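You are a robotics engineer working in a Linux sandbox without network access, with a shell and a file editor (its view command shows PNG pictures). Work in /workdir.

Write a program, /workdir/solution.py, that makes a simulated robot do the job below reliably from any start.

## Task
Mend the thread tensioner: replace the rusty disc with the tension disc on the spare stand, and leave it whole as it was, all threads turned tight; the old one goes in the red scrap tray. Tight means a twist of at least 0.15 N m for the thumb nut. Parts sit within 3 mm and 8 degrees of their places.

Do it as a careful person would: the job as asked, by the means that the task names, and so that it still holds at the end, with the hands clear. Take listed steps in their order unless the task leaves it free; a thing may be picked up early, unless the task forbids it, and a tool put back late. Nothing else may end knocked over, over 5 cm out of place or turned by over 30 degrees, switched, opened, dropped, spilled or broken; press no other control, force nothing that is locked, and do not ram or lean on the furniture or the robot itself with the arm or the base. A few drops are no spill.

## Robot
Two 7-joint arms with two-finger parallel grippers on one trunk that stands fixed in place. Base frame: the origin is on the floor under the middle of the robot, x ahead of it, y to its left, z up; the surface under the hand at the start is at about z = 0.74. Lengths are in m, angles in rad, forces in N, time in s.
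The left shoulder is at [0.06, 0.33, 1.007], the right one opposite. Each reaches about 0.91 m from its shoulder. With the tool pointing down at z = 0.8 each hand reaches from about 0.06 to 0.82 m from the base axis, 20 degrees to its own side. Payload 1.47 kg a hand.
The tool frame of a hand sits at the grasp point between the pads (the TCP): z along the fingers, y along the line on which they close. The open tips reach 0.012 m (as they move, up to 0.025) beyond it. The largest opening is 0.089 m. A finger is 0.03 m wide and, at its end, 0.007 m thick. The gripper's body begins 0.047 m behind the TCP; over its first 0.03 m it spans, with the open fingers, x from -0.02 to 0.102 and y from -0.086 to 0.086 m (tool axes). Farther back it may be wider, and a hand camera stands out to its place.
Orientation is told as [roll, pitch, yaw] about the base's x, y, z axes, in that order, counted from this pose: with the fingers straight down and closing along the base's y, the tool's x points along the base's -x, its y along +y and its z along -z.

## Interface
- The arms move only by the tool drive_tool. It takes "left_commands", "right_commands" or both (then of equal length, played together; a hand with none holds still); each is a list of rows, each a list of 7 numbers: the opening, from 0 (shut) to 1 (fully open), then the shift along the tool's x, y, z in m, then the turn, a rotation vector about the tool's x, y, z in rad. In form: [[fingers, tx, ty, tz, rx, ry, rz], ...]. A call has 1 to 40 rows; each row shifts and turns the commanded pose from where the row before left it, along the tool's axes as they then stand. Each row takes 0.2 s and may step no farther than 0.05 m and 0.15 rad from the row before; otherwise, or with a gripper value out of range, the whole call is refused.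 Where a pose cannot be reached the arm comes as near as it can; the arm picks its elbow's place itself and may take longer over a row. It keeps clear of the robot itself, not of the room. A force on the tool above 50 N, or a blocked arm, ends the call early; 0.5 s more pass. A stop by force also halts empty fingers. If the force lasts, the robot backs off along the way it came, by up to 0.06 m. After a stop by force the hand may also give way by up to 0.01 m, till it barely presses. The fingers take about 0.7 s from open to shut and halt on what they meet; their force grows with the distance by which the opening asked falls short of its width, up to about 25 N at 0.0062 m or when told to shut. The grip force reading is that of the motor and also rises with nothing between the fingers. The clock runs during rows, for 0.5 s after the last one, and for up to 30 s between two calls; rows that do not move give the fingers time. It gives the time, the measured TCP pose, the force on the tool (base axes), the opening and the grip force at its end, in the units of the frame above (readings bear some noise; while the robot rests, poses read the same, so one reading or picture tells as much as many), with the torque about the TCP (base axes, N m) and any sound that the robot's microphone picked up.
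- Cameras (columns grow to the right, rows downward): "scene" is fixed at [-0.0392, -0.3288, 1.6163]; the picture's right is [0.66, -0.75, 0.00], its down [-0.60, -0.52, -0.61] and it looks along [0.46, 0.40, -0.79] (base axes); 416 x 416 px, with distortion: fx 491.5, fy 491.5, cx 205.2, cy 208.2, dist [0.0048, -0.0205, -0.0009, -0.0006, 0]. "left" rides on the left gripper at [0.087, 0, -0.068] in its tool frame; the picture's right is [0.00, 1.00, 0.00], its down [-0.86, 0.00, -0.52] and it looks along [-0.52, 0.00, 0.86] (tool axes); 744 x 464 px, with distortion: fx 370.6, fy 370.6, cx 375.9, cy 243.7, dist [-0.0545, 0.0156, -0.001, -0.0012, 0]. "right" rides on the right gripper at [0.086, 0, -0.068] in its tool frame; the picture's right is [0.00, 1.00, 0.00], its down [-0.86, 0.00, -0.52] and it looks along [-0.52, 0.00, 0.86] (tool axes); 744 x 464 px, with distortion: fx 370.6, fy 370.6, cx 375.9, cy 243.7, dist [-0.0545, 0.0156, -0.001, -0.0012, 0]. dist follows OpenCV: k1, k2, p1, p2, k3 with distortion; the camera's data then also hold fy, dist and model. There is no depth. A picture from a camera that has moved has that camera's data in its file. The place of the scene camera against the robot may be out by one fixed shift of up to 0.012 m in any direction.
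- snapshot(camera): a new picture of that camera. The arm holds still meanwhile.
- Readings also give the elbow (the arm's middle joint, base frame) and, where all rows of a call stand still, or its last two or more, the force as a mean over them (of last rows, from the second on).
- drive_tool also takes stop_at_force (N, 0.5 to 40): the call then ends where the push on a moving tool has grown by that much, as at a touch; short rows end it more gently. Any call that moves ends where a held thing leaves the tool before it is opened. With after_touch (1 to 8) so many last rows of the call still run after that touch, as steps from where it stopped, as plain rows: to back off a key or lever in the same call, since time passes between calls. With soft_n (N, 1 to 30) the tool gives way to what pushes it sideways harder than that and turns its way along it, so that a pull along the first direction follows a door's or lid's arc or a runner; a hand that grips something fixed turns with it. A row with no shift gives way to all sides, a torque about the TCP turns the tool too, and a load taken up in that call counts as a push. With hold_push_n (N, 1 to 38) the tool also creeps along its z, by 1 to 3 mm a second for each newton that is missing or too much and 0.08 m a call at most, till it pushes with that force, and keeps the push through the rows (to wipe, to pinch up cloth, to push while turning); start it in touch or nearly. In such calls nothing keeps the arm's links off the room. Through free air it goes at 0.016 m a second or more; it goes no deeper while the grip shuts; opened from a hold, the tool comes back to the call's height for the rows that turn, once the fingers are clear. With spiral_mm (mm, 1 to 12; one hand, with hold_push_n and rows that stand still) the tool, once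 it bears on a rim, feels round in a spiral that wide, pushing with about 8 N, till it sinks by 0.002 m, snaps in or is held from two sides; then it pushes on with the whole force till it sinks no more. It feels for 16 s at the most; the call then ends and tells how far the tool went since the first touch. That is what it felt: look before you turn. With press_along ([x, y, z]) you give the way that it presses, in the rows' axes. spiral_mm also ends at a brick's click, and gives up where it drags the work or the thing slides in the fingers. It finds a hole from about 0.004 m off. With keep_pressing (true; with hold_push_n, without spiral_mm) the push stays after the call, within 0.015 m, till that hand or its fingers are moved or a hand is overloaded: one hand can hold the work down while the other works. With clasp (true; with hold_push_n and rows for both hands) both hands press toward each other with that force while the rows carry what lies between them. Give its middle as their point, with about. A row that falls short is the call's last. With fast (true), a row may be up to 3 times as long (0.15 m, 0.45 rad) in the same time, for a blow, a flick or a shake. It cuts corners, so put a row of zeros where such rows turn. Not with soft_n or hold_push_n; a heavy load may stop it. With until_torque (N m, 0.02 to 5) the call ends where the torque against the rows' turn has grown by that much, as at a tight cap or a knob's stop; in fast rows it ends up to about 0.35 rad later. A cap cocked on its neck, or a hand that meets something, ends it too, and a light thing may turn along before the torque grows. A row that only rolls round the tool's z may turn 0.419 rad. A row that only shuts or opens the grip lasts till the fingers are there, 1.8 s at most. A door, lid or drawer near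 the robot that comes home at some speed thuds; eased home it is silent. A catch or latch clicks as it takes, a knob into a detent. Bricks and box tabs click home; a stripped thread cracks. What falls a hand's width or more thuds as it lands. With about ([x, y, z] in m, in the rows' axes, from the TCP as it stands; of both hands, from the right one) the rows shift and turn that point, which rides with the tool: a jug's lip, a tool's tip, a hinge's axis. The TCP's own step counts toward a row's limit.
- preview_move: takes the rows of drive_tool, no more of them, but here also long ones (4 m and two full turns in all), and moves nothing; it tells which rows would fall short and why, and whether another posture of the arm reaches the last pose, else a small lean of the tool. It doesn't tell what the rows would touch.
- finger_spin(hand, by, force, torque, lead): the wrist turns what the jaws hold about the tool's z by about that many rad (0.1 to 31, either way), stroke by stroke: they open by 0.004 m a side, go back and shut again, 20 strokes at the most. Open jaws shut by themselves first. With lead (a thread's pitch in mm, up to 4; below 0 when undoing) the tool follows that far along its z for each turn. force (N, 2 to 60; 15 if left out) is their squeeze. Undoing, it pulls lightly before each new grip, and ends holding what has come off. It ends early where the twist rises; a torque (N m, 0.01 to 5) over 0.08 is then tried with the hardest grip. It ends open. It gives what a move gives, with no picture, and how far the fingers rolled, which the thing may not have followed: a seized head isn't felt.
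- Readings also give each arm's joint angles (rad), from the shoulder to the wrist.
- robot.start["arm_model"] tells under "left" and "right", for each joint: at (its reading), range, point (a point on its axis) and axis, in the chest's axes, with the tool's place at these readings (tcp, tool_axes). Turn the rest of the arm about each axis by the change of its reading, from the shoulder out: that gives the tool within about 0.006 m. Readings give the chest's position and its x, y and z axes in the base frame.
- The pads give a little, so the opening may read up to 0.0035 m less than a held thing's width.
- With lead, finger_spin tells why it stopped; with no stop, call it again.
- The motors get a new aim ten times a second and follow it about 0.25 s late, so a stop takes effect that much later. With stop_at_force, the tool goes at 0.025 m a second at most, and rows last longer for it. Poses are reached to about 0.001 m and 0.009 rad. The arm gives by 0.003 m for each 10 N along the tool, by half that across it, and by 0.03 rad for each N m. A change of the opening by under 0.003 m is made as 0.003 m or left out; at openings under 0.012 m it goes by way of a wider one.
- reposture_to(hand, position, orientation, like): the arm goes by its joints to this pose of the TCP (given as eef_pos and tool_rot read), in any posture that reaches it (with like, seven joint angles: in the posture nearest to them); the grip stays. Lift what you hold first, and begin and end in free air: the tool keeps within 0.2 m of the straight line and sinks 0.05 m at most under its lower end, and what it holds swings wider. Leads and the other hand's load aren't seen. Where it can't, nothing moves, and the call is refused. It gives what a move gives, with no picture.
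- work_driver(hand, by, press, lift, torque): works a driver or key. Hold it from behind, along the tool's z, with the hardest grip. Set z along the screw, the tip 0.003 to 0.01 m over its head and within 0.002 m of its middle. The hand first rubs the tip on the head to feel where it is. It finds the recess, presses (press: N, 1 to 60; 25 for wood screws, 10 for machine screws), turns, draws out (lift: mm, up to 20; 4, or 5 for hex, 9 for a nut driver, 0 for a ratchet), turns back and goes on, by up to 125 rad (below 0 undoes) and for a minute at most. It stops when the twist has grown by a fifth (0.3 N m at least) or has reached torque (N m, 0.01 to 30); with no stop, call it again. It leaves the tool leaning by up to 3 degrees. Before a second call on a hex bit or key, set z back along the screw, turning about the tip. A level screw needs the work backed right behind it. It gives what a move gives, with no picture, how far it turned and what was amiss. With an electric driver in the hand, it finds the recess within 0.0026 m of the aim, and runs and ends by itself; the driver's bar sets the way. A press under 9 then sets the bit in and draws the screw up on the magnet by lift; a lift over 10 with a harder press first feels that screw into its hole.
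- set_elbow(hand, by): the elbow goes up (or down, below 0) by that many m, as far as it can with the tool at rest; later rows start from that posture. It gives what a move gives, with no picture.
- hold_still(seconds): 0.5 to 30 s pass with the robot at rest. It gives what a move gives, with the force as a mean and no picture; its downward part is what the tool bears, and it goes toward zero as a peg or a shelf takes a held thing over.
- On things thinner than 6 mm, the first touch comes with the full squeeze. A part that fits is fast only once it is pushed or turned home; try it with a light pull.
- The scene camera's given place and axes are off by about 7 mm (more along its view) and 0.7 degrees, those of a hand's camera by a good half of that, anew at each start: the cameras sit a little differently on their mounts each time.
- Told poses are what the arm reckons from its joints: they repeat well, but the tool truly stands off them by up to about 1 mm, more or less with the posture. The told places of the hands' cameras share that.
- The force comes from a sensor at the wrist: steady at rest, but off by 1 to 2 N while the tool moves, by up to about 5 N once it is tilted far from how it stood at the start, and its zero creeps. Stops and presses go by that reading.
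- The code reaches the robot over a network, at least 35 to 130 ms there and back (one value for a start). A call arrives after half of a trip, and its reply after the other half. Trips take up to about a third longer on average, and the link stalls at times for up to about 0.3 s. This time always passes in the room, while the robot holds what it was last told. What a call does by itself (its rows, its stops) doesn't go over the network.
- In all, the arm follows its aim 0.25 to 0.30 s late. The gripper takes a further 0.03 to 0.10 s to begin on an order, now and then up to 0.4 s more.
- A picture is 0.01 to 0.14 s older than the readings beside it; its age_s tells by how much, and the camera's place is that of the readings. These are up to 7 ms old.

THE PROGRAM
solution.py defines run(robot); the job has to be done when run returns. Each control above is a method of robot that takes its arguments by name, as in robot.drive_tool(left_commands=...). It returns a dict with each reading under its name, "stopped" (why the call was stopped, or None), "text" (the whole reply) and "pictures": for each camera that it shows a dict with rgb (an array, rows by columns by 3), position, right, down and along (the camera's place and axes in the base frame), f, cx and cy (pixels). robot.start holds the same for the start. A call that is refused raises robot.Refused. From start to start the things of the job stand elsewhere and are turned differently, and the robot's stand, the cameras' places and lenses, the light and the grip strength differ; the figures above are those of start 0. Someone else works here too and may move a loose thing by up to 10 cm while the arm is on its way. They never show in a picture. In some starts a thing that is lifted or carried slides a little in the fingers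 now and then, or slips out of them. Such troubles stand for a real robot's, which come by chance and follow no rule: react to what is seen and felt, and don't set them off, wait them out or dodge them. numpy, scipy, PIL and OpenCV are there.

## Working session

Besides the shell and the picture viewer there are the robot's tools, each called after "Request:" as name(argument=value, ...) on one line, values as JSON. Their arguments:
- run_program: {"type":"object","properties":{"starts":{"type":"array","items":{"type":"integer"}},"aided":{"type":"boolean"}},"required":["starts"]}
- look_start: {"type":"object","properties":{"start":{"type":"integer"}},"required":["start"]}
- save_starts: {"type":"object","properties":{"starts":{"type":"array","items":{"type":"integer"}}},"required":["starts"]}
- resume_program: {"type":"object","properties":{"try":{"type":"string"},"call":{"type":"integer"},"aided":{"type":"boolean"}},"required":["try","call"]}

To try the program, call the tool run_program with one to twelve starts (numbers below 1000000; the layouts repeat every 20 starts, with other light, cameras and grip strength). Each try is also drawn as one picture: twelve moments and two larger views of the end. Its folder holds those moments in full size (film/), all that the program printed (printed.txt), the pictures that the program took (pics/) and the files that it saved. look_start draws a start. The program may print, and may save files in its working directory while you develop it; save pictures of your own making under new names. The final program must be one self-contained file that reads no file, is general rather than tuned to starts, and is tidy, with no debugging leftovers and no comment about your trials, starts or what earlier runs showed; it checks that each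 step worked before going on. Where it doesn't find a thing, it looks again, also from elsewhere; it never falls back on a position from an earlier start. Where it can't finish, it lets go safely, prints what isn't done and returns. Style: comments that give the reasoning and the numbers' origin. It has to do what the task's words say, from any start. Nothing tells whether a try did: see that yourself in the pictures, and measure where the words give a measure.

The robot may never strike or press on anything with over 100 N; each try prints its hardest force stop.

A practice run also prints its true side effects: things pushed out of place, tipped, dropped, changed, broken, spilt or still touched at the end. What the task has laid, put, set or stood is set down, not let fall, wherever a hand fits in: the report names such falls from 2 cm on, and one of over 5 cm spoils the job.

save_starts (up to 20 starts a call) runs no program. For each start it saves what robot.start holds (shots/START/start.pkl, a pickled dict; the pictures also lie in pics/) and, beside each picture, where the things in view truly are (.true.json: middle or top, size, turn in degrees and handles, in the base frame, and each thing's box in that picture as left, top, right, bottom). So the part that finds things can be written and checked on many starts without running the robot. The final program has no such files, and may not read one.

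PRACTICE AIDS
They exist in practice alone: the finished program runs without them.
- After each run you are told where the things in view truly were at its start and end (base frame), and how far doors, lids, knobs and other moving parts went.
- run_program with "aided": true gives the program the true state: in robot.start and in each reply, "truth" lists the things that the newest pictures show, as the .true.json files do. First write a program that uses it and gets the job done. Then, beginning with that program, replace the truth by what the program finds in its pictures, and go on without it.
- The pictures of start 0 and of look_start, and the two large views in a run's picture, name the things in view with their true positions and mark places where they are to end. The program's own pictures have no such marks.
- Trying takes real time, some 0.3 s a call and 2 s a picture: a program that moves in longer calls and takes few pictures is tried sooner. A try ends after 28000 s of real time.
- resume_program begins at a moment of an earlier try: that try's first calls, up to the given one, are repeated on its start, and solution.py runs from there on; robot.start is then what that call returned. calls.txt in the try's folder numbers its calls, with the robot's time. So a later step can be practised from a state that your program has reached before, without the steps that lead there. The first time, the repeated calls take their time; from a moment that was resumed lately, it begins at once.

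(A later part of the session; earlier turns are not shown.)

```bash
cd /workdir && cat src/b_vision.py
```

```text
# ---------------------------------------------------------------------- seeing

CLEAR = 0.33                            # between a part's outline and that of clutter


class View:
    """A hand's picture. `mount` corrects the camera's told pose: a rotation
    vector and a shift, both in the camera's own axes."""

    def __init__(self, picture, tcp, axes, gap, mount):
        self.picture, self.tcp, self.axes, self.gap = picture, tcp, axes, gap
        told = np.column_stack([picture["right"], picture["down"], picture["along"]])
        told = Rotation.from_matrix(told).as_matrix()
        self.frame = told @ Rotation.from_rotvec(mount[:3]).as_matrix()
        self.origin = np.array(picture["position"]) + told @ mount[3:]

    def remounted(self, mount):
        return View(self.picture, self.tcp, self.axes, self.gap, mount)

    def pixels(self, points):
        seen = (np.asarray(points) - self.origin) @ self.frame
        depth = np.maximum(seen[..., 2], 1e-3)
        # The lens model folds over far outside the picture, hence the clip.
        x, y = np.clip(seen[..., 0] / depth, -2, 2), np.clip(seen[..., 1] / depth, -2, 2)
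        lens = self.picture
        k1, k2, p1, p2, k3 = lens.get("dist", np.zeros(5))
        r2 = x * x + y * y
        radial = 1 + r2 * (k1 + r2 * (k2 + r2 * k3))
        u = x * radial + 2 * p1 * x * y + p2 * (r2 + 2 * x * x)
        v = y * radial + p1 * (r2 + 2 * y * y) + 2 * p2 * x * y
        return np.stack([lens["f"] * u + lens["cx"],
                         lens.get("fy", lens["f"]) * v + lens["cy"]], -1)

    def unhidden(self):
        """1 where the picture shows the room, 0 where it shows a finger."""
        mask = np.ones(self.picture["rgb"].shape[:2], np.float32)
        tip = tip_reach(self.gap) + 0.001
        for side in (-1, 1):
            corners = [[x, side * (self.gap / 2 + y), z] for x in (-0.017, 0.017)
                       for y, z in ((-0.002, tip), (0.011, tip), (-0.002, -0.06), (0.04, -0.06))]
            outline = self.pixels(self.tcp + np.array(corners) @ self.axes.T)
            cv2.fillConvexPoly(mask, cv2.convexHull(outline.astype(np.int32)), 0.0)
        return mask

    def on_level(self, points, z):
        """Where the lines of sight through points meet the level `z`."""
        sight = points - self.origin
        return self.origin + sight * (z - self.origin[2]) / sight[..., 2:]

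    @cached_property
    def shades(self):
        """How far each pixel has each colour, from 0 to 1. Colours are taken against the
        bench's own, which cancels the light and the camera's cast."""
        seen = self.unhidden()
        tone = np.log(cv2.GaussianBlur(self.picture["rgb"].astype(np.float32), (0, 0), 0.8) + 4)
        # Between 0.25 and 0.62 m ahead of the robot, most of what shows is bare bench.
        strips = [np.array([0.435, self.origin[1] + y, BENCH_Z]) for y in (-0.3, 0, 0.3)]
        bench = np.vstack([self.chart(strip, 0.185, 0.005, np.dstack([tone, seen])) for strip in strips])
        red, green, blue = np.moveaxis(tone - np.median(bench[bench[..., 3] > 0.99, :3], axis=0), 2, 0)
        def share(value, full):
            return np.clip(value / full, 0, 1) * seen
        grey = share(blue - red - 0.08, 0.25)
        return {"grey": grey,
                "dark": share(-red - 0.1, 0.3),
                "red": share(red - green - 0.3, 0.3),
                "steel": grey * share(blue, 0.4),
                "black": grey * share(-red - 0.5, 0.3),
                "brass": share(green - blue - 0.2, 0.25) * share(red + 0.5, 0.2),
                "rust": share(red - green - 0.1, 0.15) * share(green - blue + 0.2, 0.15)}

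    def chart(self, centre, half, cell, image=None):
        """The picture laid flat on the level plane through `centre`: rows run along
        the base's x and columns along its y, `half` to each side."""
        steps = np.arange(-round(half / cell), round(half / cell) + 1) * cell
        x, y = np.meshgrid(centre[0] + steps, centre[1] + steps, indexing="ij")
        at = self.pixels(np.stack([x, y, np.full_like(x, centre[2])], -1)).astype(np.float32)
        image = self.picture["rgb"].astype(np.float32) if image is None else image
        return cv2.remap(image, at[..., 0], at[..., 1], cv2.INTER_LINEAR)


def summit(score, cell):
    """The offset of a score map's peak from its middle, between cells, and its height."""
    i, j = np.array(np.unravel_index(score[1:-1, 1:-1].argmax(), np.subtract(score.shape, 2))) + 1
    def between(a, b, c):
        return np.clip(0.5 * (a - c) / min(a - 2 * b + c, -1e-9), -1, 1)
    middle = (len(score) - 1) / 2
    return cell * np.array([i + between(*score[i - 1:i + 2, j]) - middle,
                            j + between(*score[i, j - 1:j + 2]) - middle, 0]), score[i, j]


def find_glint(view, guess, radius, search):
    """A bright round spot of steel near `guess`: its middle, and the match from 0 to 1.
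    Steel stands out best from wood and brass in the blue channel."""
    cell = 0.0002
    steps = np.arange(-round(1.7 * radius / cell), round(1.7 * radius / cell) + 1) * cell
    spot = np.clip((radius - np.hypot(*np.meshgrid(steps, steps))) / 0.0006 + 0.5, 0, 1)
    blue = view.chart(guess, search + steps[-1], cell)[..., 2].copy()
    if blue.std() < 2:
        return guess, 0.0
    shift, match = summit(cv2.matchTemplate(blue, spot.astype(np.float32), cv2.TM_CCOEFF_NORMED), cell)
    return guess + shift, match


def find_outline(views, part, guess, search):
    """An upright part near `guess`: the middle of its foot, and how clear its outline is
    in the worst of the views.

    Each arc spans 55 degrees to either side: beyond that the fingers may be. A point
    of it counts up to 1 where the colour steps across the arc, down to -1 along it."""
    cell = 0.0002
    size = (2 * round(search / cell) + 1,) * 2
    spread = np.radians(np.linspace(-55, 55, 23))
    scores = np.zeros((len(views), *size))
    for view, score in zip(views, scores):
        toward = np.arctan2(*(view.origin - guess)[1::-1])
        for radius, height, side in part.arcs:
            chart = view.chart(guess + height * UP, search + radius + 0.002, cell)
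            # Square roots even out the cameras' grain between light and shade.
            slopes = np.gradient(cv2.GaussianBlur(np.sqrt(chart), (0, 0), 2), axis=(0, 1))
            for angle in toward + side + spread:
                cos, sin = np.cos(angle), np.sin(angle)
                at = (len(chart) - 1) / 2 + radius / cell * np.array([sin, cos])
                x, y = (cv2.getRectSubPix(slope, size, tuple(at)) for slope in slopes)
                across = np.linalg.norm(cos * x + sin * y, axis=2)
                along = np.linalg.norm(cos * y - sin * x, axis=2)
                score += (across - along) / (across + along + 0.1)
    shift, clear = summit(scores.min(axis=0) / (len(part.arcs) * len(spread)), cell)
    return guess + shift, clear


def sits_at(view, part, foot, play):
    """Whether the part is seen upright within `play` of a place. The search goes wider,
    so that a like part one step down the post is known by its offset."""
    seen, clear = find_outline([view], part, foot, play + 0.002)
    return clear > CLEAR and np.linalg.norm(seen - foot) < play


def find_seat(view, guess, part, search):
    """The seat of the peg near `guess`, bare or with `part` on it, or None."""
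    if part is not None:
        seat, clear = find_outline([view], part, guess, search)
        return seat if clear > CLEAR else None
    pin = (PIN_GLINT - PEG_SEAT) * UP
    glint, match = find_glint(view, guess + pin, 0.003, search)
    return glint - pin if match > 0.62 else None        # the board's grain reaches 0.55


class Map:
    """Where a wide view shows one colour, laid flat on the level `z`."""
    CELL, HALF = 0.003, 0.48

    def __init__(self, view, colour, z):
        self.centre = view.on_level(view.origin + view.frame[:, 2], z)
        self.shade = view.chart(self.centre, self.HALF, self.CELL, view.shades[colour])

    def at(self, point):
        return self.shade[tuple(np.round((point - self.centre + self.HALF)[:2] / self.CELL).astype(int))]

    def matches(self, size, most=3):
        """The best places for a patch of the colour with other colours all round it, as
        (score up to 1, middle, yaw). `size` gives a rectangle's sides or a diameter."""
        band = 0.018
        reach = round((np.linalg.norm(size) / 2 + 1.5 * band) / self.CELL)
        x, y = np.mgrid[-reach:reach + 1, -reach:reach + 1] * self.CELL
        yaws = np.radians(np.arange(-90, 90, 3)) if np.ndim(size) else [0.0]
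        scores = []
        for yaw in yaws:
            if np.ndim(size):
                out = np.maximum(abs(x * np.cos(yaw) + y * np.sin(yaw)) - size[0] / 2,
                                 abs(y * np.cos(yaw) - x * np.sin(yaw)) - size[1] / 2)
            else:
                out = np.hypot(x, y) - size / 2
            inside, around = (out < 0) & (out > -band), (out > 0) & (out < band)
            weights = inside / inside.sum() - around / around.sum()
            scores.append(cv2.filter2D(self.shade, -1, weights, borderType=cv2.BORDER_CONSTANT))
        best, which = np.max(scores, axis=0), np.argmax(scores, axis=0)
        found = []
        for _ in range(most):
            i, j = np.unravel_index(best.argmax(), best.shape)
            middle = self.centre + np.array([i, j, 0]) * self.CELL - self.HALF * FLAT
            found.append((best[i, j], middle, yaws[which[i, j]]))
            cv2.circle(best, (int(j), int(i)), round(np.min(size) / self.CELL), -1.0, -1)
        return found


def find_tensioner(view):
    """A grey plate with bright screws at its corners (the card's print of it has dull
    ones, and paper all round), or None. The post stands in its middle."""
    for score, middle, yaw in Map(view, "grey", BENCH_Z + PLATE_TOP).matches(PLATE_SIZE):
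        plate = Place(middle * FLAT + BENCH_Z * UP, yaw)
        screws = [find_glint(view, screw, 0.004, 0.008)[1] for screw in plate.at(SCREWS)]
        if score > 0.5 and np.median(screws) > 0.7:
            return plate
    return None


def find_board(view, bench, taken):
    """The peg board, or None. Its dark outline gives its place but for a half turn; three
    of its pegs (bare, or with the parts in `taken`) must then be found in their pattern."""
    for score, middle, yaw in Map(view, "dark", bench + BOARD_TOP).matches(BOARD_SIZE):
        for way in (yaw, yaw + np.pi) if score > 0.4 else ():
            rough = Place(middle * FLAT + bench * UP, way).at(PEGS + PEG_SEAT * UP)
            seats = {k: find_seat(view, seat, taken.get(k), 0.012) for k, seat in enumerate(rough)}
            for three in combinations([k for k in seats if seats[k] is not None], 3):
                # As complex numbers, turning and shifting the pattern is a linear fit.
                seen = np.array([complex(*seats[k][:2]) for k in three])
                pattern = np.array([complex(*PEGS[k, :2]) for k in three])
                turn, shift = np.polyfit(pattern, seen, 1)
                if abs(abs(turn) - 1) < 0.04 and abs(turn * pattern + shift - seen).max() < 0.002:
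                    return Place(np.array([shift.real, shift.imag, bench]), np.angle(turn))
    return None


def find_tray(view, bench):
    """The red tray, or None."""
    red = Map(view, "red", bench + TRAY_RIM - 0.005)
    # Closing covers the white labels.
    red.shade = cv2.morphologyEx(red.shade, cv2.MORPH_CLOSE, np.ones((11, 11), np.uint8))
    score, middle, yaw = red.matches(TRAY_SIZE, 1)[0]
    return Place(middle * FLAT + bench * UP, yaw) if score > 0.7 else None


def find_patch(view, part, z, others, before=None):
    """A patch of the part's size and colour on the level `z`, or None. Patches in line
    with any point of `others` are those things. Given an earlier picture from the same
    station only what is new counts, and then a faint or lopsided patch will do."""
    patches, paper = Map(view, part.colour, z), Map(view, "steel", z)
    paper.shade = cv2.blur(paper.shade, (31, 31))
    if before is not None:
        # Widening the old patches by two cells covers the arm's play.
        old = cv2.dilate(Map(before, part.colour, z).shade, np.ones((5, 5), np.uint8))
        patches.shade = np.maximum(patches.shade - old, 0)
    for score, middle, _ in patches.matches(2 * part.radius, 10):
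        apart = min(np.linalg.norm(view.on_level(middle, other[2]) - other) for other in others)
        # With white all round, it is one of the card's prints.
        likely = score > 0.15 if before else score > 0.7 and paper.at(middle) < 0.35
        if likely and apart > 0.022:
            return middle
    return None


def visible_edges(part, frame, eye):
    """Points on the part's rings that show from the direction `eye`, counted from its
    middle, and the way each ring runs there. The frame's z is the part's axis."""
    angles = np.linspace(0, 2 * np.pi, 32, endpoint=False)
    outward, axis = np.c_[np.cos(angles), np.sin(angles)] @ frame.T[:2], frame[:, 2]
    points, ways = [], []
    for radius, height, face in part.rings:
        if face == COIL and abs(axis[2]) > 0.9:
            continue                    # seen end on, the coils fit either way up
        # A ring shows all round on a face turned to the eye, else only on the outer wall.
        shows = (face * axis @ eye > 0) | (outward @ eye > 0) & (radius > 0.65 * part.radius)
        points.append((height - part.height / 2) * axis + radius * outward[shows])
        ways.append(np.cross(axis, outward[shows]))
    return np.vstack(points), np.vstack(ways)


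def attitudes(part):
    """The ways a part may come to rest, as (frame, height of its middle). The flat parts
    may lean on an edge, the cone's axis dips as it lies, and the rest have no wrong side."""
    tilts = {NUT: (0, 35, 90, 145, 180), SPRING: (0, 99, 180)}.get(part, (0, 35, 90))
    for tilt in np.radians(tilts):
        rest = max(radius * np.sin(tilt) + (part.height / 2 - height) * np.cos(tilt)
                   for radius, height, _ in part.rings)
        for yaw in np.radians(np.arange(0, 360, 10)) if np.sin(tilt) > 0.1 else [0]:
            yield Rotation.from_euler("yz", [tilt, yaw]).as_matrix(), rest


def find_attitude(views, part, floor):
    """How a loose part lies within 3 cm of a point of a level floor, as (score, the point
    under its middle, its middle's height, its axis). Edges count as in find_outline."""
    cell, size, margin = 0.0005, 121, 50
    ways = np.arange(16) * np.pi / 16
    @cache
    def charts(view, rest):
        middle, half = floor + rest * UP, (size // 2 + margin) * cell
        chart = cv2.GaussianBlur(np.sqrt(view.chart(middle, half, cell)), (0, 0), 0.8)
        x, y = np.gradient(chart, axis=(0, 1))
        across = np.array([np.linalg.norm(np.cos(way) * y - np.sin(way) * x, axis=2) for way in ways])
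        along = np.roll(across, len(ways) // 2, axis=0)
        colour = cv2.GaussianBlur(view.chart(middle, half, cell, view.shades[part.colour]), (0, 0), 10)
        return (across - along) / (across + along + 0.6), colour[margin:-margin, margin:-margin]
    found = []
    for frame, rest in attitudes(part):
        middle, score = floor + rest * UP, 0
        for view in views:
            edges, colour = charts(view, rest)
            points, runs = visible_edges(part, frame, view.origin - middle)
            at, ahead = (view.on_level(middle + points + step * runs, middle[2]) for step in (0, 1e-4))
            which = np.round(np.arctan2(*(ahead - at).T[1::-1]) / ways[1]).astype(int) % len(ways)
            cells = np.round((at - middle)[:, :2] / cell).astype(int) + margin
            fit = sum(edges[k, i:i + size, j:j + size] for k, (i, j) in zip(which, cells))
            # Chance agreement grows with the root of the count, of about 100 points. The
            # colour keeps pegs and straight edges from passing for the part.
            score += fit * np.sqrt(np.minimum(colour / 0.7, 1) / (100 * len(cells)))
        shift, best = summit(score / len(views), cell)
        found.append((best, floor + shift, rest, frame[:, 2]))
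    return max(found, key=lambda attitude: attitude[0])


def find_clutter(views, foot, beyond):
    """Points of a floor, farther than `beyond` from `foot`, that steel, paper, brass or
    black covers in all the views."""
    cell, half = 0.002, 0.06
    covered = np.min([view.chart(foot, half, cell, sum(view.shades[colour] for colour in
                                                       ("steel", "black", "brass")))
                      for view in views], axis=0)
    offsets = np.pad(np.argwhere(covered > 0.6) * cell - half, ((0, 0), (0, 1)))
    return foot + offsets[np.linalg.norm(offsets, axis=1) > beyond]
```

```bash
cd /workdir && cat src/c_hand.py
```

```text
# ---------------------------------------------------------------------- moving

DOWN = np.diag([-1.0, 1.0, -1.0])       # the tool's axes at roll = pitch = yaw = 0
FULL_GAP = 0.089
SIDE_STIFFNESS = 10 / 0.0015            # the arm gives 1.5 mm for 10 N across the tool
REACH = 0.71                            # from the shoulder, level, with the tool down
TRAVEL_Z = BENCH_Z + 0.15               # a held part then clears the post by 2 cm
ROOM = 0.007                            # between each open finger and a part
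TWIST = 0.9                             # keeps the last joint well off its stop


class Hand:
    """One arm, mostly with its fingers down. Rows count from the commanded pose, not
    from the measured one, so the former is kept here as `aim` and `aim_axes`."""

    def __init__(self, robot, name):
        self.robot, self.name = robot, name
        self.side = 1 if name == "left" else -1
        self.model = robot.start["arm_model"][name]
        self.chest = np.array(robot.start["chest position"])
        self.shoulder = self.chest + self.model["point"][0]
        self.mount = np.zeros(6)
        self.post = None                # the post's foot as this arm reckons it
        self.first_views = []           # the bench before this hand has moved anything
        self.read(robot.start)
        self.adopt_pose()
        self.opening = min(self.gap / FULL_GAP, 1.0)

    def read(self, reply):
        self.stopped = reply["stopped"] or ""
        self.tcp = np.array(reply[self.name + "_eef_pos"])
        self.axes = Rotation.from_euler("xyz", reply[self.name + "_tool_rot"]).as_matrix() @ DOWN
        self.gap = reply[self.name + "_finger_gap"]
        self.force = np.array(reply[self.name + "_ft_force"])
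        self.moment = np.array(reply[self.name + "_moment"])

    def adopt_pose(self):
        self.aim, self.aim_axes = self.tcp, self.axes

    def look(self):
        picture = self.robot.snapshot(camera=self.name)["pictures"][self.name]
        return View(picture, self.tcp, self.axes, self.gap, self.mount)

    def rest(self):
        self.read(self.robot.hold_still(seconds=1.0))

    def distance(self, point):
        return np.linalg.norm((point - self.shoulder)[:2])

    def facing(self, point, twist=TWIST):
        """Tool axes over `point` with the last joint always at the same angle: the
        arm's small errors then stay alike, and the camera is on the robot's side."""
        x, y, _ = point - self.shoulder
        return turned(np.arctan2(y, x) + self.side * twist) @ DOWN

    def twist_toward(self, point, way):
        """The twist that puts the camera on the side `way` of a point, as far as the last
        joint allows."""
        x, y, _ = way @ self.facing(point, 0)
        return np.clip(-self.side * np.arctan2(y, x) % (2 * np.pi), 0.25, 2 * np.pi - 0.25)

    def drive(self, steps, **options):
        rows = [[float(value) for value in (self.opening, *step)] for step in steps]
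        self.read(self.robot.drive_tool(**{self.name + "_commands": rows}, **options))

    def grip(self, gap):
        self.opening = gap / FULL_GAP
        self.drive(np.zeros((2, 6)))

    def open_for(self, part):
        self.grip(2 * (part.radius + ROOM))

    def move(self, to, axes=None, step=0.04, **options):
        """Goes straight to a pose. Tells whether a touch ended the way."""
        axes = self.aim_axes if axes is None else axes
        way, turn = to - self.aim, Rotation.from_matrix(self.aim_axes.T @ axes).as_rotvec()
        count = int(min(np.linalg.norm(way) / step + np.linalg.norm(turn) / 0.14, 38)) + 1
        frames = [self.aim_axes @ Rotation.from_rotvec(turn * k / count).as_matrix()
                  for k in range(count)]
        self.drive([np.r_[way @ frame, turn] / count for frame in frames] + [np.zeros(6)], **options)
        if self.stopped and options and "left the tool" not in self.stopped:
            # The commanded pose is left on the line, as far along as the tool got.
            self.aim = self.aim + way * ((self.tcp - self.aim) @ way) / (way @ way)
            return True
        self.arrive(to, axes)
        return False

    def arrive(self, to, axes):
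        self.aim, self.aim_axes = to, axes
        if self.stopped or np.linalg.norm(self.tcp - to) > 0.008:
            self.adopt_pose()
            if "left the tool" in self.stopped:
                raise Lost("it slipped out of the fingers")
            raise Trouble(f"the {self.name} arm fell short of its way ({self.stopped})")

    def settle(self, to):
        """The joints stick, which leaves the tool up to 1 mm off; a few nudges halve that."""
        for _ in range(5):
            if np.linalg.norm((to - self.tcp)[:2]) < 0.00035 and abs(to[2] - self.tcp[2]) < 0.0005:
                return
            self.move(self.aim + 0.7 * (to - self.tcp))

    def lower(self, to, force=5.0, step=0.002):
        """Feels its way down. Tells whether it touched something."""
        return self.move(to, step=step, stop_at_force=force)

    def rise(self, z=TRAVEL_Z):
        if self.aim[2] < z - 0.002:
            self.move(self.aim * FLAT + z * UP, step=0.01)

    def hop(self, over, z=TRAVEL_Z, twist=TWIST):
        """Rises and goes by the joints to stand over a point. Left to itself the arm lets
        its elbow wander into a stop, so the posture is named: all links in one plane."""
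        self.rise()
        to, axes = over * FLAT + z * UP, self.facing(over, twist)
        def joints(free):
            return np.array([free[0], free[1], 0, free[2], 0, free[3], free[4]])
        def miss(free):
            tcp, frame = self.tool_at(joints(free))
            return np.r_[tcp - to, 0.2 * Rotation.from_matrix(frame @ axes.T).as_rotvec()]
        x, y, _ = over - self.shoulder
        fit = least_squares(miss, [-self.side * np.arctan2(y, x), 0.2, 2.0, 1.0, twist - np.pi])
        self.read(self.robot.reposture_to(
            hand=self.name, position=to.tolist(), like=joints(fit.x).tolist(),
            orientation=Rotation.from_matrix(axes @ DOWN).as_euler("xyz").tolist()))
        self.arrive(to, axes)

    def tool_at(self, joints):
        tcp, frame = np.array(self.model["tcp"]), np.array(self.model["tool_axes"]).T
        links = zip(joints, self.model["at"], self.model["point"], self.model["axis"])
        for angle, at, point, axis in reversed(list(links)):
            turn = Rotation.from_rotvec(np.multiply(axis, angle - at)).as_matrix()
            tcp, frame = turn @ (tcp - point) + point, turn @ frame
        return tcp + self.chest, frame

    def park(self):
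        """Out to its own side, clear of the work and of the other arm."""
        self.hop(np.array([0.30, self.side * 0.52, 0]), z=BENCH_Z + 0.28)

    def feel_for_hole(self):
        self.drive(np.zeros((3, 6)), hold_push_n=8, spiral_mm=4)
        self.adopt_pose()

    def spin(self, **options):
        self.read(self.robot.finger_spin(hand=self.name, force=20, **options))
        self.adopt_pose()
        self.opening = 0.0 if self.holds(NUT) else self.gap / FULL_GAP

    @property
    def laden(self):
        """Whether the fingers are shut on something thicker than the post."""
        return self.opening == 0 and self.gap > 0.010

    def holds(self, part):
        # The pads give, so the gap may read up to 3.5 mm less than the part's width.
        return -0.0045 < self.gap - 2 * part.radius < 0.002
```

```bash
cd /workdir && cat src/d_job.py
```

```text
# --------------------------------------------------------------------- the job

PITCH_MM = 1.25                         # of the post's M8 thread
TIGHT = 0.15                            # N m, as the task asks
SHOVE = 0.10                            # how far someone may move a loose thing
PARKED = (NUT, SPRING, COLLAR, DISC)    # in the order of taking off, one to each peg
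LOOSE = ("peg board", "spare stand", "scrap tray")
TIP_CLEARANCE = 0.0005                  # over a floor, as the fingers shut
TILT = np.radians(73)                   # the nut topples at 69; at 75 the gripper is aground


def hold_height(part):
    """How far the TCP stands over the foot of a part that it holds."""
    return part.bare + tip_reach(2 * part.radius)


def fit_mount(views, plate):
    """The camera's error and the plate's place that best explain where the screws and the
    post's tip appear from several sides; None if too few of them agree."""
    marks = np.vstack([SCREWS, POST_TOP * UP])
    radii = [0.004] * len(SCREWS) + [0.003]
    def placed(x):
        return Place(np.r_[x[6:8], plate.middle[2]], x[8])
    def misses(x):
        moved, points = [view.remounted(x[:6]) for view in views], placed(x).at(marks)
        # The last terms hold the mount to its usual scatter: 0.01 rad and 5 mm weigh as 0.3 px.
        return np.concatenate([moved[v].pixels(points[m]) - at for v, m, at in sightings]
                              + [30 * x[:3], 60 * x[3:6]])
    x = np.r_[np.zeros(6), plate.middle[:2], plate.yaw]
    for search in (0.016, 0.005, 0.002):
        sightings = []
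        for v, view in enumerate(view.remounted(x[:6]) for view in views):
            for m, point in enumerate(placed(x).at(marks)):
                glint, match = find_glint(view, point, radii[m], search)
                if match > 0.8:
                    sightings.append((v, m, view.pixels(glint)))
        x = least_squares(misses, x, loss="soft_l1", f_scale=0.5, x_scale=0.001).x
    agreeing = np.sum(np.linalg.norm(misses(x)[:-6].reshape(-1, 2), axis=1) < 1.5)
    return (x[:6], placed(x)) if agreeing >= 2.5 * len(views) else None


class Job:
    def __init__(self, robot):
        self.left, self.right = Hand(robot, "left"), Hand(robot, "right")
        self.hand = self.left           # the one at work; the other is parked
        self.plate = None               # the tensioner's, which is fixed
        self.places = {}                # where the loose things were last seen
        self.taken = {}                 # the parts on the board, by peg
        self.spare_waits = True
        self.part = None                # the one being moved
        self.grasp = None               # from the TCP to its foot, in the tool's axes
        self.tried = []                 # the places and twists of grips at it while loose

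    @property
    def bench(self):
        return BENCH_Z if self.hand.post is None else self.hand.post[2]

    @property
    def held_foot(self):
        return self.hand.tcp + self.hand.axes @ self.grasp

    def use_hand_for(self, point):
        """Hands over where the other arm serves both this point and the post better. The
        one at work stays at it if it would reach the point even after a shove."""
        def rank(hand):
            return (hand.distance(self.plate.middle) > REACH,
                    max(hand.distance(point) + SHOVE, REACH), hand is not self.hand)
        best = min(self.left, self.right, key=rank)
        if best is not self.hand:
            self.hand.park()
            self.hand = best
        if best.post is None:
            self.calibrate()

    # Finding things

    def look_round(self, near):
        """Wide pictures from one station after another, the best for `near` first."""
        hand = self.hand
        stations = [np.array([x, hand.side * y, 0])
                    for x in (0.38, 0.26) for y in (0.20, 0.0, 0.38, -0.14)]
        # From this height the clear part of the picture lies about 0.08 m ahead.
        stations.sort(key=lambda station: np.linalg.norm((station + [0.08, 0, 0] - near)[:2]))
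        for station in stations:
            hand.hop(station, z=BENCH_Z + 0.34, twist=0.6)
            yield hand.look()

    def search(self, what, find, near):
        for view in self.look_round(near):
            found = find(view)
            if found is not None:
                return found
        raise Trouble(f"the {what} is nowhere to be seen")

    def lookalikes(self, part):
        """Points on the things that might be taken for this part."""
        points = [self.plate.at(z * UP) for z in (0.05, 0.07, 0.09)]
        points += [self.places["peg board"].at(PEGS[peg] + (PEG_SEAT + other.height) * UP)
                   for peg, other in self.taken.items() if other is not part]
        if self.spare_waits and part is not SPARE:
            points.append(self.places["spare stand"].at(PIN_TOP * UP))
        return points

    def find_spare(self, view):
        top = find_patch(view, SPARE, self.bench + PIN_TOP, self.lookalikes(SPARE))
        return None if top is None else Place(top - PIN_TOP * UP)

    def survey(self, name):
        find = {"peg board": lambda view: find_board(view, self.bench, self.taken),
                "scrap tray": lambda view: find_tray(view, self.bench),
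                "spare stand": self.find_spare}[name]
        self.places[name] = self.search(name, find, self.places.get(name, self.plate).middle)

    def visit(self, name, peg, part=None):
        """Goes to stand over a peg, bare or with `part` on it, and gives its seat. It is
        sought from the travelling height and then from close by; if it isn't there
        at either look, it has been moved, and is surveyed anew."""
        hand = self.hand
        for attempt in range(3):
            if attempt:
                self.survey(name)
            place = self.places[name]
            guess = place.at(peg) * FLAT + (self.bench + PEG_SEAT) * UP
            hand.hop(guess)
            seat = find_seat(hand.look(), guess, part, 0.010)
            # Any lower than 8 cm, a held disc would hide the pin.
            if seat is not None and not hand.lower(seat + 0.08 * UP, force=8, step=0.005):
                seat = find_seat(hand.look(), seat, part, 0.003)
                if seat is not None:
                    place.middle = place.middle + seat - guess
                    return seat
        raise Lost(f"the {self.part.name} or its peg isn't to be seen on the {name}")

    # Learning the hand's camera

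    def calibrate(self):
        """The camera sits up to 9 mm off its told place, and the nut has to meet the post
        within 0.5 mm. So the tensioner, which is fixed, serves as a gauge."""
        hand = self.hand
        hand.grip(FULL_GAP)
        for _ in range(2):
            foot = self.plate.middle
            hand.hop(foot, z=foot[2] + 0.18)
            views = []
            # Turning the wrist parts the camera's error from the post's place; the
            # side step and the two heights part its tilt from its shift.
            for twist, height, aside in ((0.5, 0.16, 0.05), (0.5, 0.135, 0), (2.0, 0.135, 0),
                                         (3.5, 0.135, 0), (2.7, 0.18, 0), (TWIST, 0.18, 0),
                                         (TWIST, 0.135, 0)):
                axes = hand.facing(foot, twist)
                hand.move(foot + height * UP + aside * hand.side * axes[:, 1], axes)
                views.append(hand.look())
            fit = fit_mount(views, self.plate)
            if fit is not None:
                break
            self.plate = self.search("tensioner", find_tensioner, foot)
        else:
            raise Trouble("the tensioner's screws can't be made out")
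        mount, self.plate = fit
        foot = self.plate.middle
        hand.post = self.feel_post(foot + POST_TOP * UP) - POST_TOP * UP
        # Pictures can't tell a higher bench from a lower camera; the touch does.
        hand.mount = mount + np.r_[np.zeros(3), (hand.post - foot) * UP @ views[-1].frame]
        hand.grip(FULL_GAP)
        hand.first_views = list(self.look_round(foot))

    def feel_post(self, top):
        """The middle of the post's top: its height by a touch, and its place by the push
        on the hand when it grips the post or the nut from two sides in turn."""
        hand = self.hand
        hand.move(top + (tip_reach(0) + 0.012) * UP)
        hand.grip(0)
        if not hand.lower(hand.aim - 0.024 * UP, force=3, step=0.001):
            raise Trouble("the post's top can't be felt")
        top = top * FLAT + (hand.tcp[2] - tip_reach(hand.gap)) * UP
        hand.rise(hand.aim[2] + 0.005)
        hand.open_for(NUT)
        for twist in (TWIST + np.pi / 2, TWIST):
            hand.move(top + (hold_height(NUT) - NUT.height) * UP, hand.facing(top, twist), step=0.01)
            hand.rest()
            free = hand.force
            hand.grip(0)
            hand.rest()
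            across = hand.axes[:, 1] * FLAT
            top = top + across * ((hand.tcp - top + (hand.force - free) / SIDE_STIFFNESS) @ across)
            hand.open_for(NUT)
        return top

    # Handling the part

    def take(self, foot, bare=None):
        """Grips the upright part that the hand stands over, and lifts it."""
        hand, part = self.hand, self.part
        hand.open_for(part)
        self.close_at(foot + hold_height(part if bare is None else part._replace(bare=bare)) * UP)
        self.lift(foot)

    def close_at(self, tcp):
        """Brings the open fingers down and shuts them. They may meet what the part lies
        on a little early: sight gives its level to 4 mm."""
        hand = self.hand
        hand.move(tcp * FLAT + hand.aim * UP)
        if hand.lower(tcp, force=6, step=0.004):
            if hand.tcp[2] - tcp[2] > 0.004:
                raise Lost(f"something is in the way of the {self.part.name}")
            # The tips reach 2 mm farther as they shut.
            tcp = tcp * FLAT + (hand.tcp[2] + 0.0025) * UP
        hand.settle(tcp)
        hand.grip(0)

    def lift(self, foot):
        hand = self.hand
        self.grasp = (foot - hand.tcp) @ hand.axes * [1, 0, 1]
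        if not hand.holds(self.part):
            hand.open_for(self.part)
            raise Lost(f"the {self.part.name} isn't between the fingers")
        hand.rise()
        self.check_grasp()

    def check_grasp(self):
        """Makes sure that the part is still held as it was gripped, and sees just where.
        A slide shows as an offset over the usual 1.5 mm, or as a size that fits another
        height better. The slanting view can't measure it, so it calls for a fresh grip."""
        hand, view = self.hand, self.hand.look()
        (foot, clear), *elsewhere = (find_outline([view], self.part, self.held_foot + z * UP, 0.007)
                                     for z in (0, -0.004, 0.004))
        across = (foot - self.held_foot) @ hand.axes[:, 0]
        # In the gripper's shadow a sound outline may be only half as clear as in the open.
        if (not hand.holds(self.part) or abs(across) > 0.0018
                or clear < max(CLEAR / 2, *(0.75 * other for _, other in elsewhere))):
            raise Lost(f"the {self.part.name} has slid in the fingers")
        self.grasp[0] += across

    def slip_over(self, seat, guide):
        """Slides the part down a pin or the post, which stands `guide` over `seat`."""
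        hand = self.hand
        for _ in range(3):
            hand.move(seat + (guide + 0.018) * UP - hand.aim_axes @ self.grasp, step=0.02)
            self.check_grasp()
            home = seat - hand.aim_axes @ self.grasp
            if not hand.lower(home + (guide + 0.003) * UP):
                hand.settle(home + (guide + 0.003) * UP)
            for _ in range(3):
                hand.lower(hand.aim * FLAT + (home[2] - 0.004) * UP)
                if not hand.holds(self.part):
                    raise Lost(f"the {self.part.name} slipped out")
                # A touch above the guide's top shows how far the part has slid down.
                slid = max(hand.tcp[2] - home[2] - guide, 0)
                self.grasp[2] += slid
                home[2] += slid
                # Left on the guide's rim, it would be 6 mm short, less any unseen slide.
                if hand.tcp[2] - home[2] < 0.002:
                    return
                hand.feel_for_hole()
            hand.rise(home[2] + guide + 0.01)
        raise Lost(f"the {self.part.name} won't go on")

    def touch_down(self, floor):
        """Lowers the part on to a flat surface. Tells how much too soon it met something."""
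        hand = self.hand
        home = floor - hand.aim_axes @ self.grasp
        hand.move(home * FLAT + hand.aim * UP)
        if not hand.lower(home + 0.008 * UP, force=6, step=0.004):
            hand.lower(home - 0.02 * UP, force=3, step=0.001)
        # Fingertips that bear on the tray would drag it along as they open.
        hand.move(hand.aim + 0.001 * UP)
        return hand.tcp[2] - home[2]

    def let_go(self, seat, play):
        """Opens, rises and makes sure that the part has stayed within `play` of its seat."""
        hand = self.hand
        hand.open_for(self.part)
        hand.rise()
        if not sits_at(hand.look(), self.part, seat, play):
            raise Lost(f"the {self.part.name} hasn't stayed in its place")

    def take_from_post(self, height=None):
        self.hand.hop(self.hand.post)
        foot = self.hand.post + (height or self.part.seat) * UP
        if self.part is NUT:
            self.unscrew(foot)
        else:
            self.take(foot)

    def put_on_post(self):
        self.hand.hop(self.hand.post)
        seat = self.hand.post + self.part.seat * UP
        if self.part is NUT:
            self.screw_on(seat)
        else:
            self.slip_over(seat, POST_TOP - self.part.seat)
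            self.let_go(seat, play=0.002)

    def take_from_board(self):
        peg = PARKED.index(self.part)
        seat = self.visit("peg board", PEGS[peg], self.part)
        del self.taken[peg]
        self.take(seat)

    def put_on_board(self):
        peg = PARKED.index(self.part)
        seat = self.visit("peg board", PEGS[peg])
        self.slip_over(seat, PIN_TOP - PEG_SEAT)
        # The board is light and may have come along, and the pins have 1.5 mm of play.
        self.let_go(self.held_foot * FLAT + seat * UP, play=0.004)
        self.taken[peg] = self.part

    def take_from_stand(self):
        self.spare_waits = False
        self.take(self.visit("spare stand", np.zeros(3), SPARE))

    def put_in_tray(self):
        hand = self.hand
        for attempt in range(3):
            if attempt:
                self.survey("scrap tray")
            hand.hop(self.places["scrap tray"].middle)
            tray = find_tray(hand.look(), self.bench)
            if tray is None:
                continue
            self.check_grasp()
            floor = tray.at(TRAY_FLOOR * UP)
            if self.touch_down(floor) < 0.012:      # else it met the rim
                self.let_go(floor, play=0.010)
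                tray = find_tray(hand.look(), self.bench)
                if tray is None or np.linalg.norm(tray.middle - floor) > min(TRAY_SIZE) / 2:
                    raise Lost("the rusty disc isn't in the tray")
                self.places["scrap tray"] = tray
                return
        raise Trouble("the scrap tray can't be made out from close by")

    # The thread

    def square_up(self):
        """Spinning lets the tool drift; this sets it upright on the post's axis again."""
        hand = self.hand
        x, y, _ = -hand.axes[:, 0]
        at = hand.post * FLAT + hand.tcp * UP
        hand.move(at, turned(np.arctan2(y, x)) @ DOWN)
        hand.settle(at)

    def unscrew(self, foot):
        hand = self.hand
        hand.open_for(NUT)
        hand.move(foot + hold_height(NUT) * UP, step=0.01)
        for _ in range(6):              # a call makes under 3 turns, and the thread has 6.3
            self.square_up()
            hand.spin(by=-31, lead=-PITCH_MM)
            if hand.holds(NUT):
                # The last pull leaves its foot within 2 mm of the post's top: just where
                # the line of sight to it crosses the post's axis.
                view, top = hand.look(), hand.post + POST_TOP * UP
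                sight = find_outline([view], NUT, top, 0.005)[0] - view.origin
                self.lift(view.origin + sight * (sight @ ((top - view.origin) * FLAT))
                          / (sight @ (sight * FLAT)))
                return
        raise Trouble("the thumb nut won't come off")

    def screw_on(self, seat):
        hand = self.hand
        # The nut has to be down on the thread's start before the fingers open to turn it.
        self.slip_over(hand.post + THREAD_START * UP, POST_TOP - THREAD_START)
        for _ in range(6):
            hand.spin(by=31, lead=PITCH_MM, torque=TIGHT + 0.1)
            if hand.gap < NUT.radius:
                raise Lost("the thumb nut fell off the post")
            self.square_up()
            if self.is_tight():
                # Seen at a slant, a nut that has jammed high up seems to stand aside.
                self.let_go(seat, play=0.0025)
                return
        raise Trouble("the thumb nut won't come tight")

    def is_tight(self):
        """Tries the nut with a slow twist. The pads chatter on its knurl, so three readings
        have to be a third over what the task asks. A free nut turns with 0.05 N m, and
        a seated one gains that much in every 0.1 rad."""
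        hand = self.hand
        free = hand.moment[2]
        hand.grip(0)
        over = 0
        for _ in range(20):
            hand.drive([[0, 0, 0, 0, 0, 0.006]] * 2)
            over += hand.moment[2] - free > TIGHT * 4 / 3
            if over == 3:
                break
        hand.open_for(NUT)
        hand.adopt_pose()
        return over == 3

    # Getting a part back

    @property
    def aside(self):
        """Bare bench between the tensioner and the board, in front of both, and far enough
        from the post for the gripper's body to turn."""
        return self.hand.post + [-0.12, 0.09, 0]

    def lay_aside(self, clearance=0.0, tilt=0.0):
        """Sets down what is held, with the point `grasp` about `clearance` over the bench.
        For a tilt the camera goes up, and the wrist swings out in front of the board."""
        hand = self.hand
        camera_side = np.array([0.3, -hand.side, 0])
        hand.hop(self.aside, twist=hand.twist_toward(self.aside, camera_side) if tilt else TWIST)
        above = hand.aim, hand.aim_axes
        hand.move(self.aside + 0.07 * UP, hand.aim_axes @ Rotation.from_euler("y", tilt).as_matrix())
        self.touch_down(self.aside + clearance * UP)
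        hand.grip(hand.gap + 0.02)
        hand.move(*above)
        return self.aside

    def retrieve(self):
        """Takes the part up afresh, wherever it has got to."""
        hand, part = self.hand, self.part
        self.taken = {peg: other for peg, other in self.taken.items() if other is not part}
        hand.rest()
        if hand.laden:
            return self.pick_up(self.lay_aside())
        lost_at = hand.tcp
        hand.open_for(part)
        hand.hop(hand.post)
        view = hand.look()
        for height in np.arange(part.seat, POST_TOP, 0.002):
            if sits_at(view, part, hand.post + height * UP, 0.002):
                return self.take_from_post(height)
        hand.grip(FULL_GAP)
        return self.pick_up(self.search(part.name, self.find_stray, lost_at))

    def find_stray(self, view):
        before = min(self.hand.first_views, key=lambda old: np.linalg.norm(old.origin - view.origin))
        level = self.bench + BOARD_TOP + self.part.height
        patch = find_patch(view, self.part, level, self.lookalikes(self.part), before)
        # Back on its stand, the spare disc is no news.
        stand = self.find_spare(view) if patch is None and self.part is SPARE else None
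        return stand.middle if stand else patch

    def pick_up(self, near):
        """Takes a loose part. One that is tipped or hemmed in is first moved into the open,
        and there turned by quarters till it is upright."""
        hand, part = self.hand, self.part
        for _ in range(6):
            views = self.look_from_two_sides(near)
            foot, rest, axis = self.size_up(views, near)
            if axis[2] < 0.99 and np.linalg.norm(foot - self.aside) < 0.025:
                # With the camera on the side of its top, the tilt brings the top up. Held
                # off the fingers' middle, it then meets the bench before they do.
                hand.hop(foot, twist=hand.twist_toward(foot, axis) if axis[2] > -0.99 else TWIST)
                self.grab(foot, rest, 0.008)
                near = self.lay_aside(part.radius, TILT)
                continue
            twist, step = self.roomiest_grip(views, foot)
            self.tried.append((foot, twist))
            hand.hop(foot, twist=twist)
            if axis[2] > 0.99 and step == 0:
                return self.take(foot, bare=max(part.bare, TIP_CLEARANCE))
            self.grab(foot, rest, step)
            near = self.lay_aside(rest)
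        raise Lost(f"the {part.name} won't stand upright")

    def look_from_two_sides(self, near):
        self.hand.grip(FULL_GAP)
        views = []
        for twist in (0.5, 0.5 + np.pi / 2):
            self.hand.hop(near, twist=twist)
            views.append(self.hand.look())
        return views

    def size_up(self, views, near):
        """How the part lies. Within 2 cm of an edge it may be on either level, and the two
        views agree on the true one only."""
        board, stand, tray = (self.places[name] for name in LOOSE)
        floors = ((board.beyond(near, BOARD_SIZE), (BOARD_TOP, PEG_SEAT)),
                  (stand.beyond(near, (0.04, 0.04)), (BOARD_TOP, PEG_SEAT)),
                  (tray.beyond(near, TRAY_SIZE), (TRAY_FLOOR,)),
                  (self.plate.beyond(near, BASE_SIZE), (PLATE_TOP,)))
        levels = {level for beyond, tops in floors if beyond < 0.02 for level in tops}
        if all(beyond > -0.02 for beyond, _ in floors):
            levels.add(0)
        score, *attitude = max((find_attitude(views, self.part, near * FLAT + (self.bench + level) * UP)
                                for level in levels), key=lambda found: found[0])
        if score < 0.08:                # half of what the faintest part gets
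            raise Lost(f"the {self.part.name} has rolled away")
        return attitude

    def roomiest_grip(self, views, foot):
        """The twist of the wrist and the step along the fingers' width that keep the fingers
        farthest from pegs, edges and other parts, and the gripper's body from the post."""
        board, stand, tray = (self.places[name] for name in LOOSE)
        peg = Place(np.zeros(3)).edge((0.016, 0.016))
        low = np.vstack([board.edge(BOARD_SIZE), tray.edge(TRAY_SIZE), self.plate.edge(BASE_SIZE),
                         *(middle + peg for middle in (*board.at(PEGS), stand.middle, self.plate.middle)),
                         find_clutter(views, foot, self.part.radius + 0.008)])
        def room(grip):
            twist, step = grip
            axes = self.hand.facing(foot, twist)
            x, y, _ = ((low - foot) @ axes).T
            # At the height of the tray's rim a finger is 0.03 m wide and 0.02 m thick.
            fingers = np.maximum(abs(x - step) - 0.015, abs(abs(y) - self.part.radius - ROOM - 0.01) - 0.01)
            x, y, _ = (self.plate.middle - foot) @ axes
            body = max(abs(x - step - 0.041) - 0.061, abs(y) - 0.086) - NUT.radius   # as given
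            repeats = sum(np.linalg.norm(at - foot) < 0.015 and abs(np.sin(twist - other)) < 0.25
                          for at, other in self.tried)
            return min(fingers.min(), body, 0.005) - 0.005 * repeats
        # Of equals the first wins: centred, and with the gripper's slim side to the leaflet.
        return max(((twist, step) for step in (0, 0.004, -0.004, 0.008, -0.008)
                    for twist in np.arange(0.5, 3.7, 0.1)), key=room)

    def grab(self, foot, rest, step):
        """Lifts the part as it lies, with the tips 7 mm below its middle or on the floor."""
        hand, part = self.hand, self.part
        hand.grip(np.hypot(2 * part.radius, part.height) + 2 * ROOM)
        tips = foot + max(rest - 0.007, TIP_CLEARANCE) * UP + step * hand.aim_axes[:, 0]
        self.close_at(tips + tip_reach(2 * part.radius) * UP)
        self.grasp = (foot + rest * UP - hand.tcp) @ hand.axes
        if hand.gap < part.height / 2:
            raise Lost(f"the {part.name} isn't between the fingers")
        hand.rise()

    # The whole

    def shift(self, part, take, put, place):
        self.use_hand_for(self.places[place].middle)
        self.part, self.tried = part, []
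        for _ in range(8):
            try:
                take()
                put()
                return
            except Lost as lost:
                print(f"Trying again: {lost}.")
                take = self.retrieve
        raise Trouble(f"the {part.name} keeps getting away")

    def prepare(self):
        self.right.park()
        self.plate = self.search("tensioner", find_tensioner, self.left.tcp + [0.08, 0, 0])
        self.calibrate()
        for name in LOOSE:
            self.survey(name)

    def steps(self):
        """The job in its order, as (what it is, the method, its arguments)."""
        steps = [("find the things", self.prepare, ())]
        steps += [(f"take off the {part.name}", self.shift,
                   (part, self.take_from_post, self.put_on_board, "peg board")) for part in PARKED]
        steps += [("put the rusty disc in the tray", self.shift,
                   (RUSTY, self.take_from_post, self.put_in_tray, "scrap tray")),
                  ("fit the spare disc", self.shift,
                   (SPARE, self.take_from_stand, self.put_on_post, "spare stand"))]
        steps += [(f"refit the {part.name}", self.shift,
                   (part, self.take_from_board, self.put_on_post, "peg board"))
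                  for part in reversed(PARKED)]
        return steps

    def leave(self):
        """Sets down what may still be held, and takes the hand clear."""
        hand = self.hand
        try:
            if self.part is not None and hand.laden:
                self.lay_aside()
            hand.open_for(DISC)
            hand.park()
        except (Trouble, hand.robot.Refused) as trouble:
            print(f"The {hand.name} hand couldn't leave: {trouble}.")


def run(robot):
    job = Job(robot)
    steps = job.steps()
    try:
        while steps:
            _, method, arguments = steps[0]
            method(*arguments)
            steps.pop(0)
        print("Done: the spare disc is fitted, the nut is tight and the rusty disc is in the tray.")
    except (Trouble, robot.Refused) as trouble:
        print(f"Giving up: {trouble}. Not done: {'; '.join(step[0] for step in steps)}.")
    job.leave()
```

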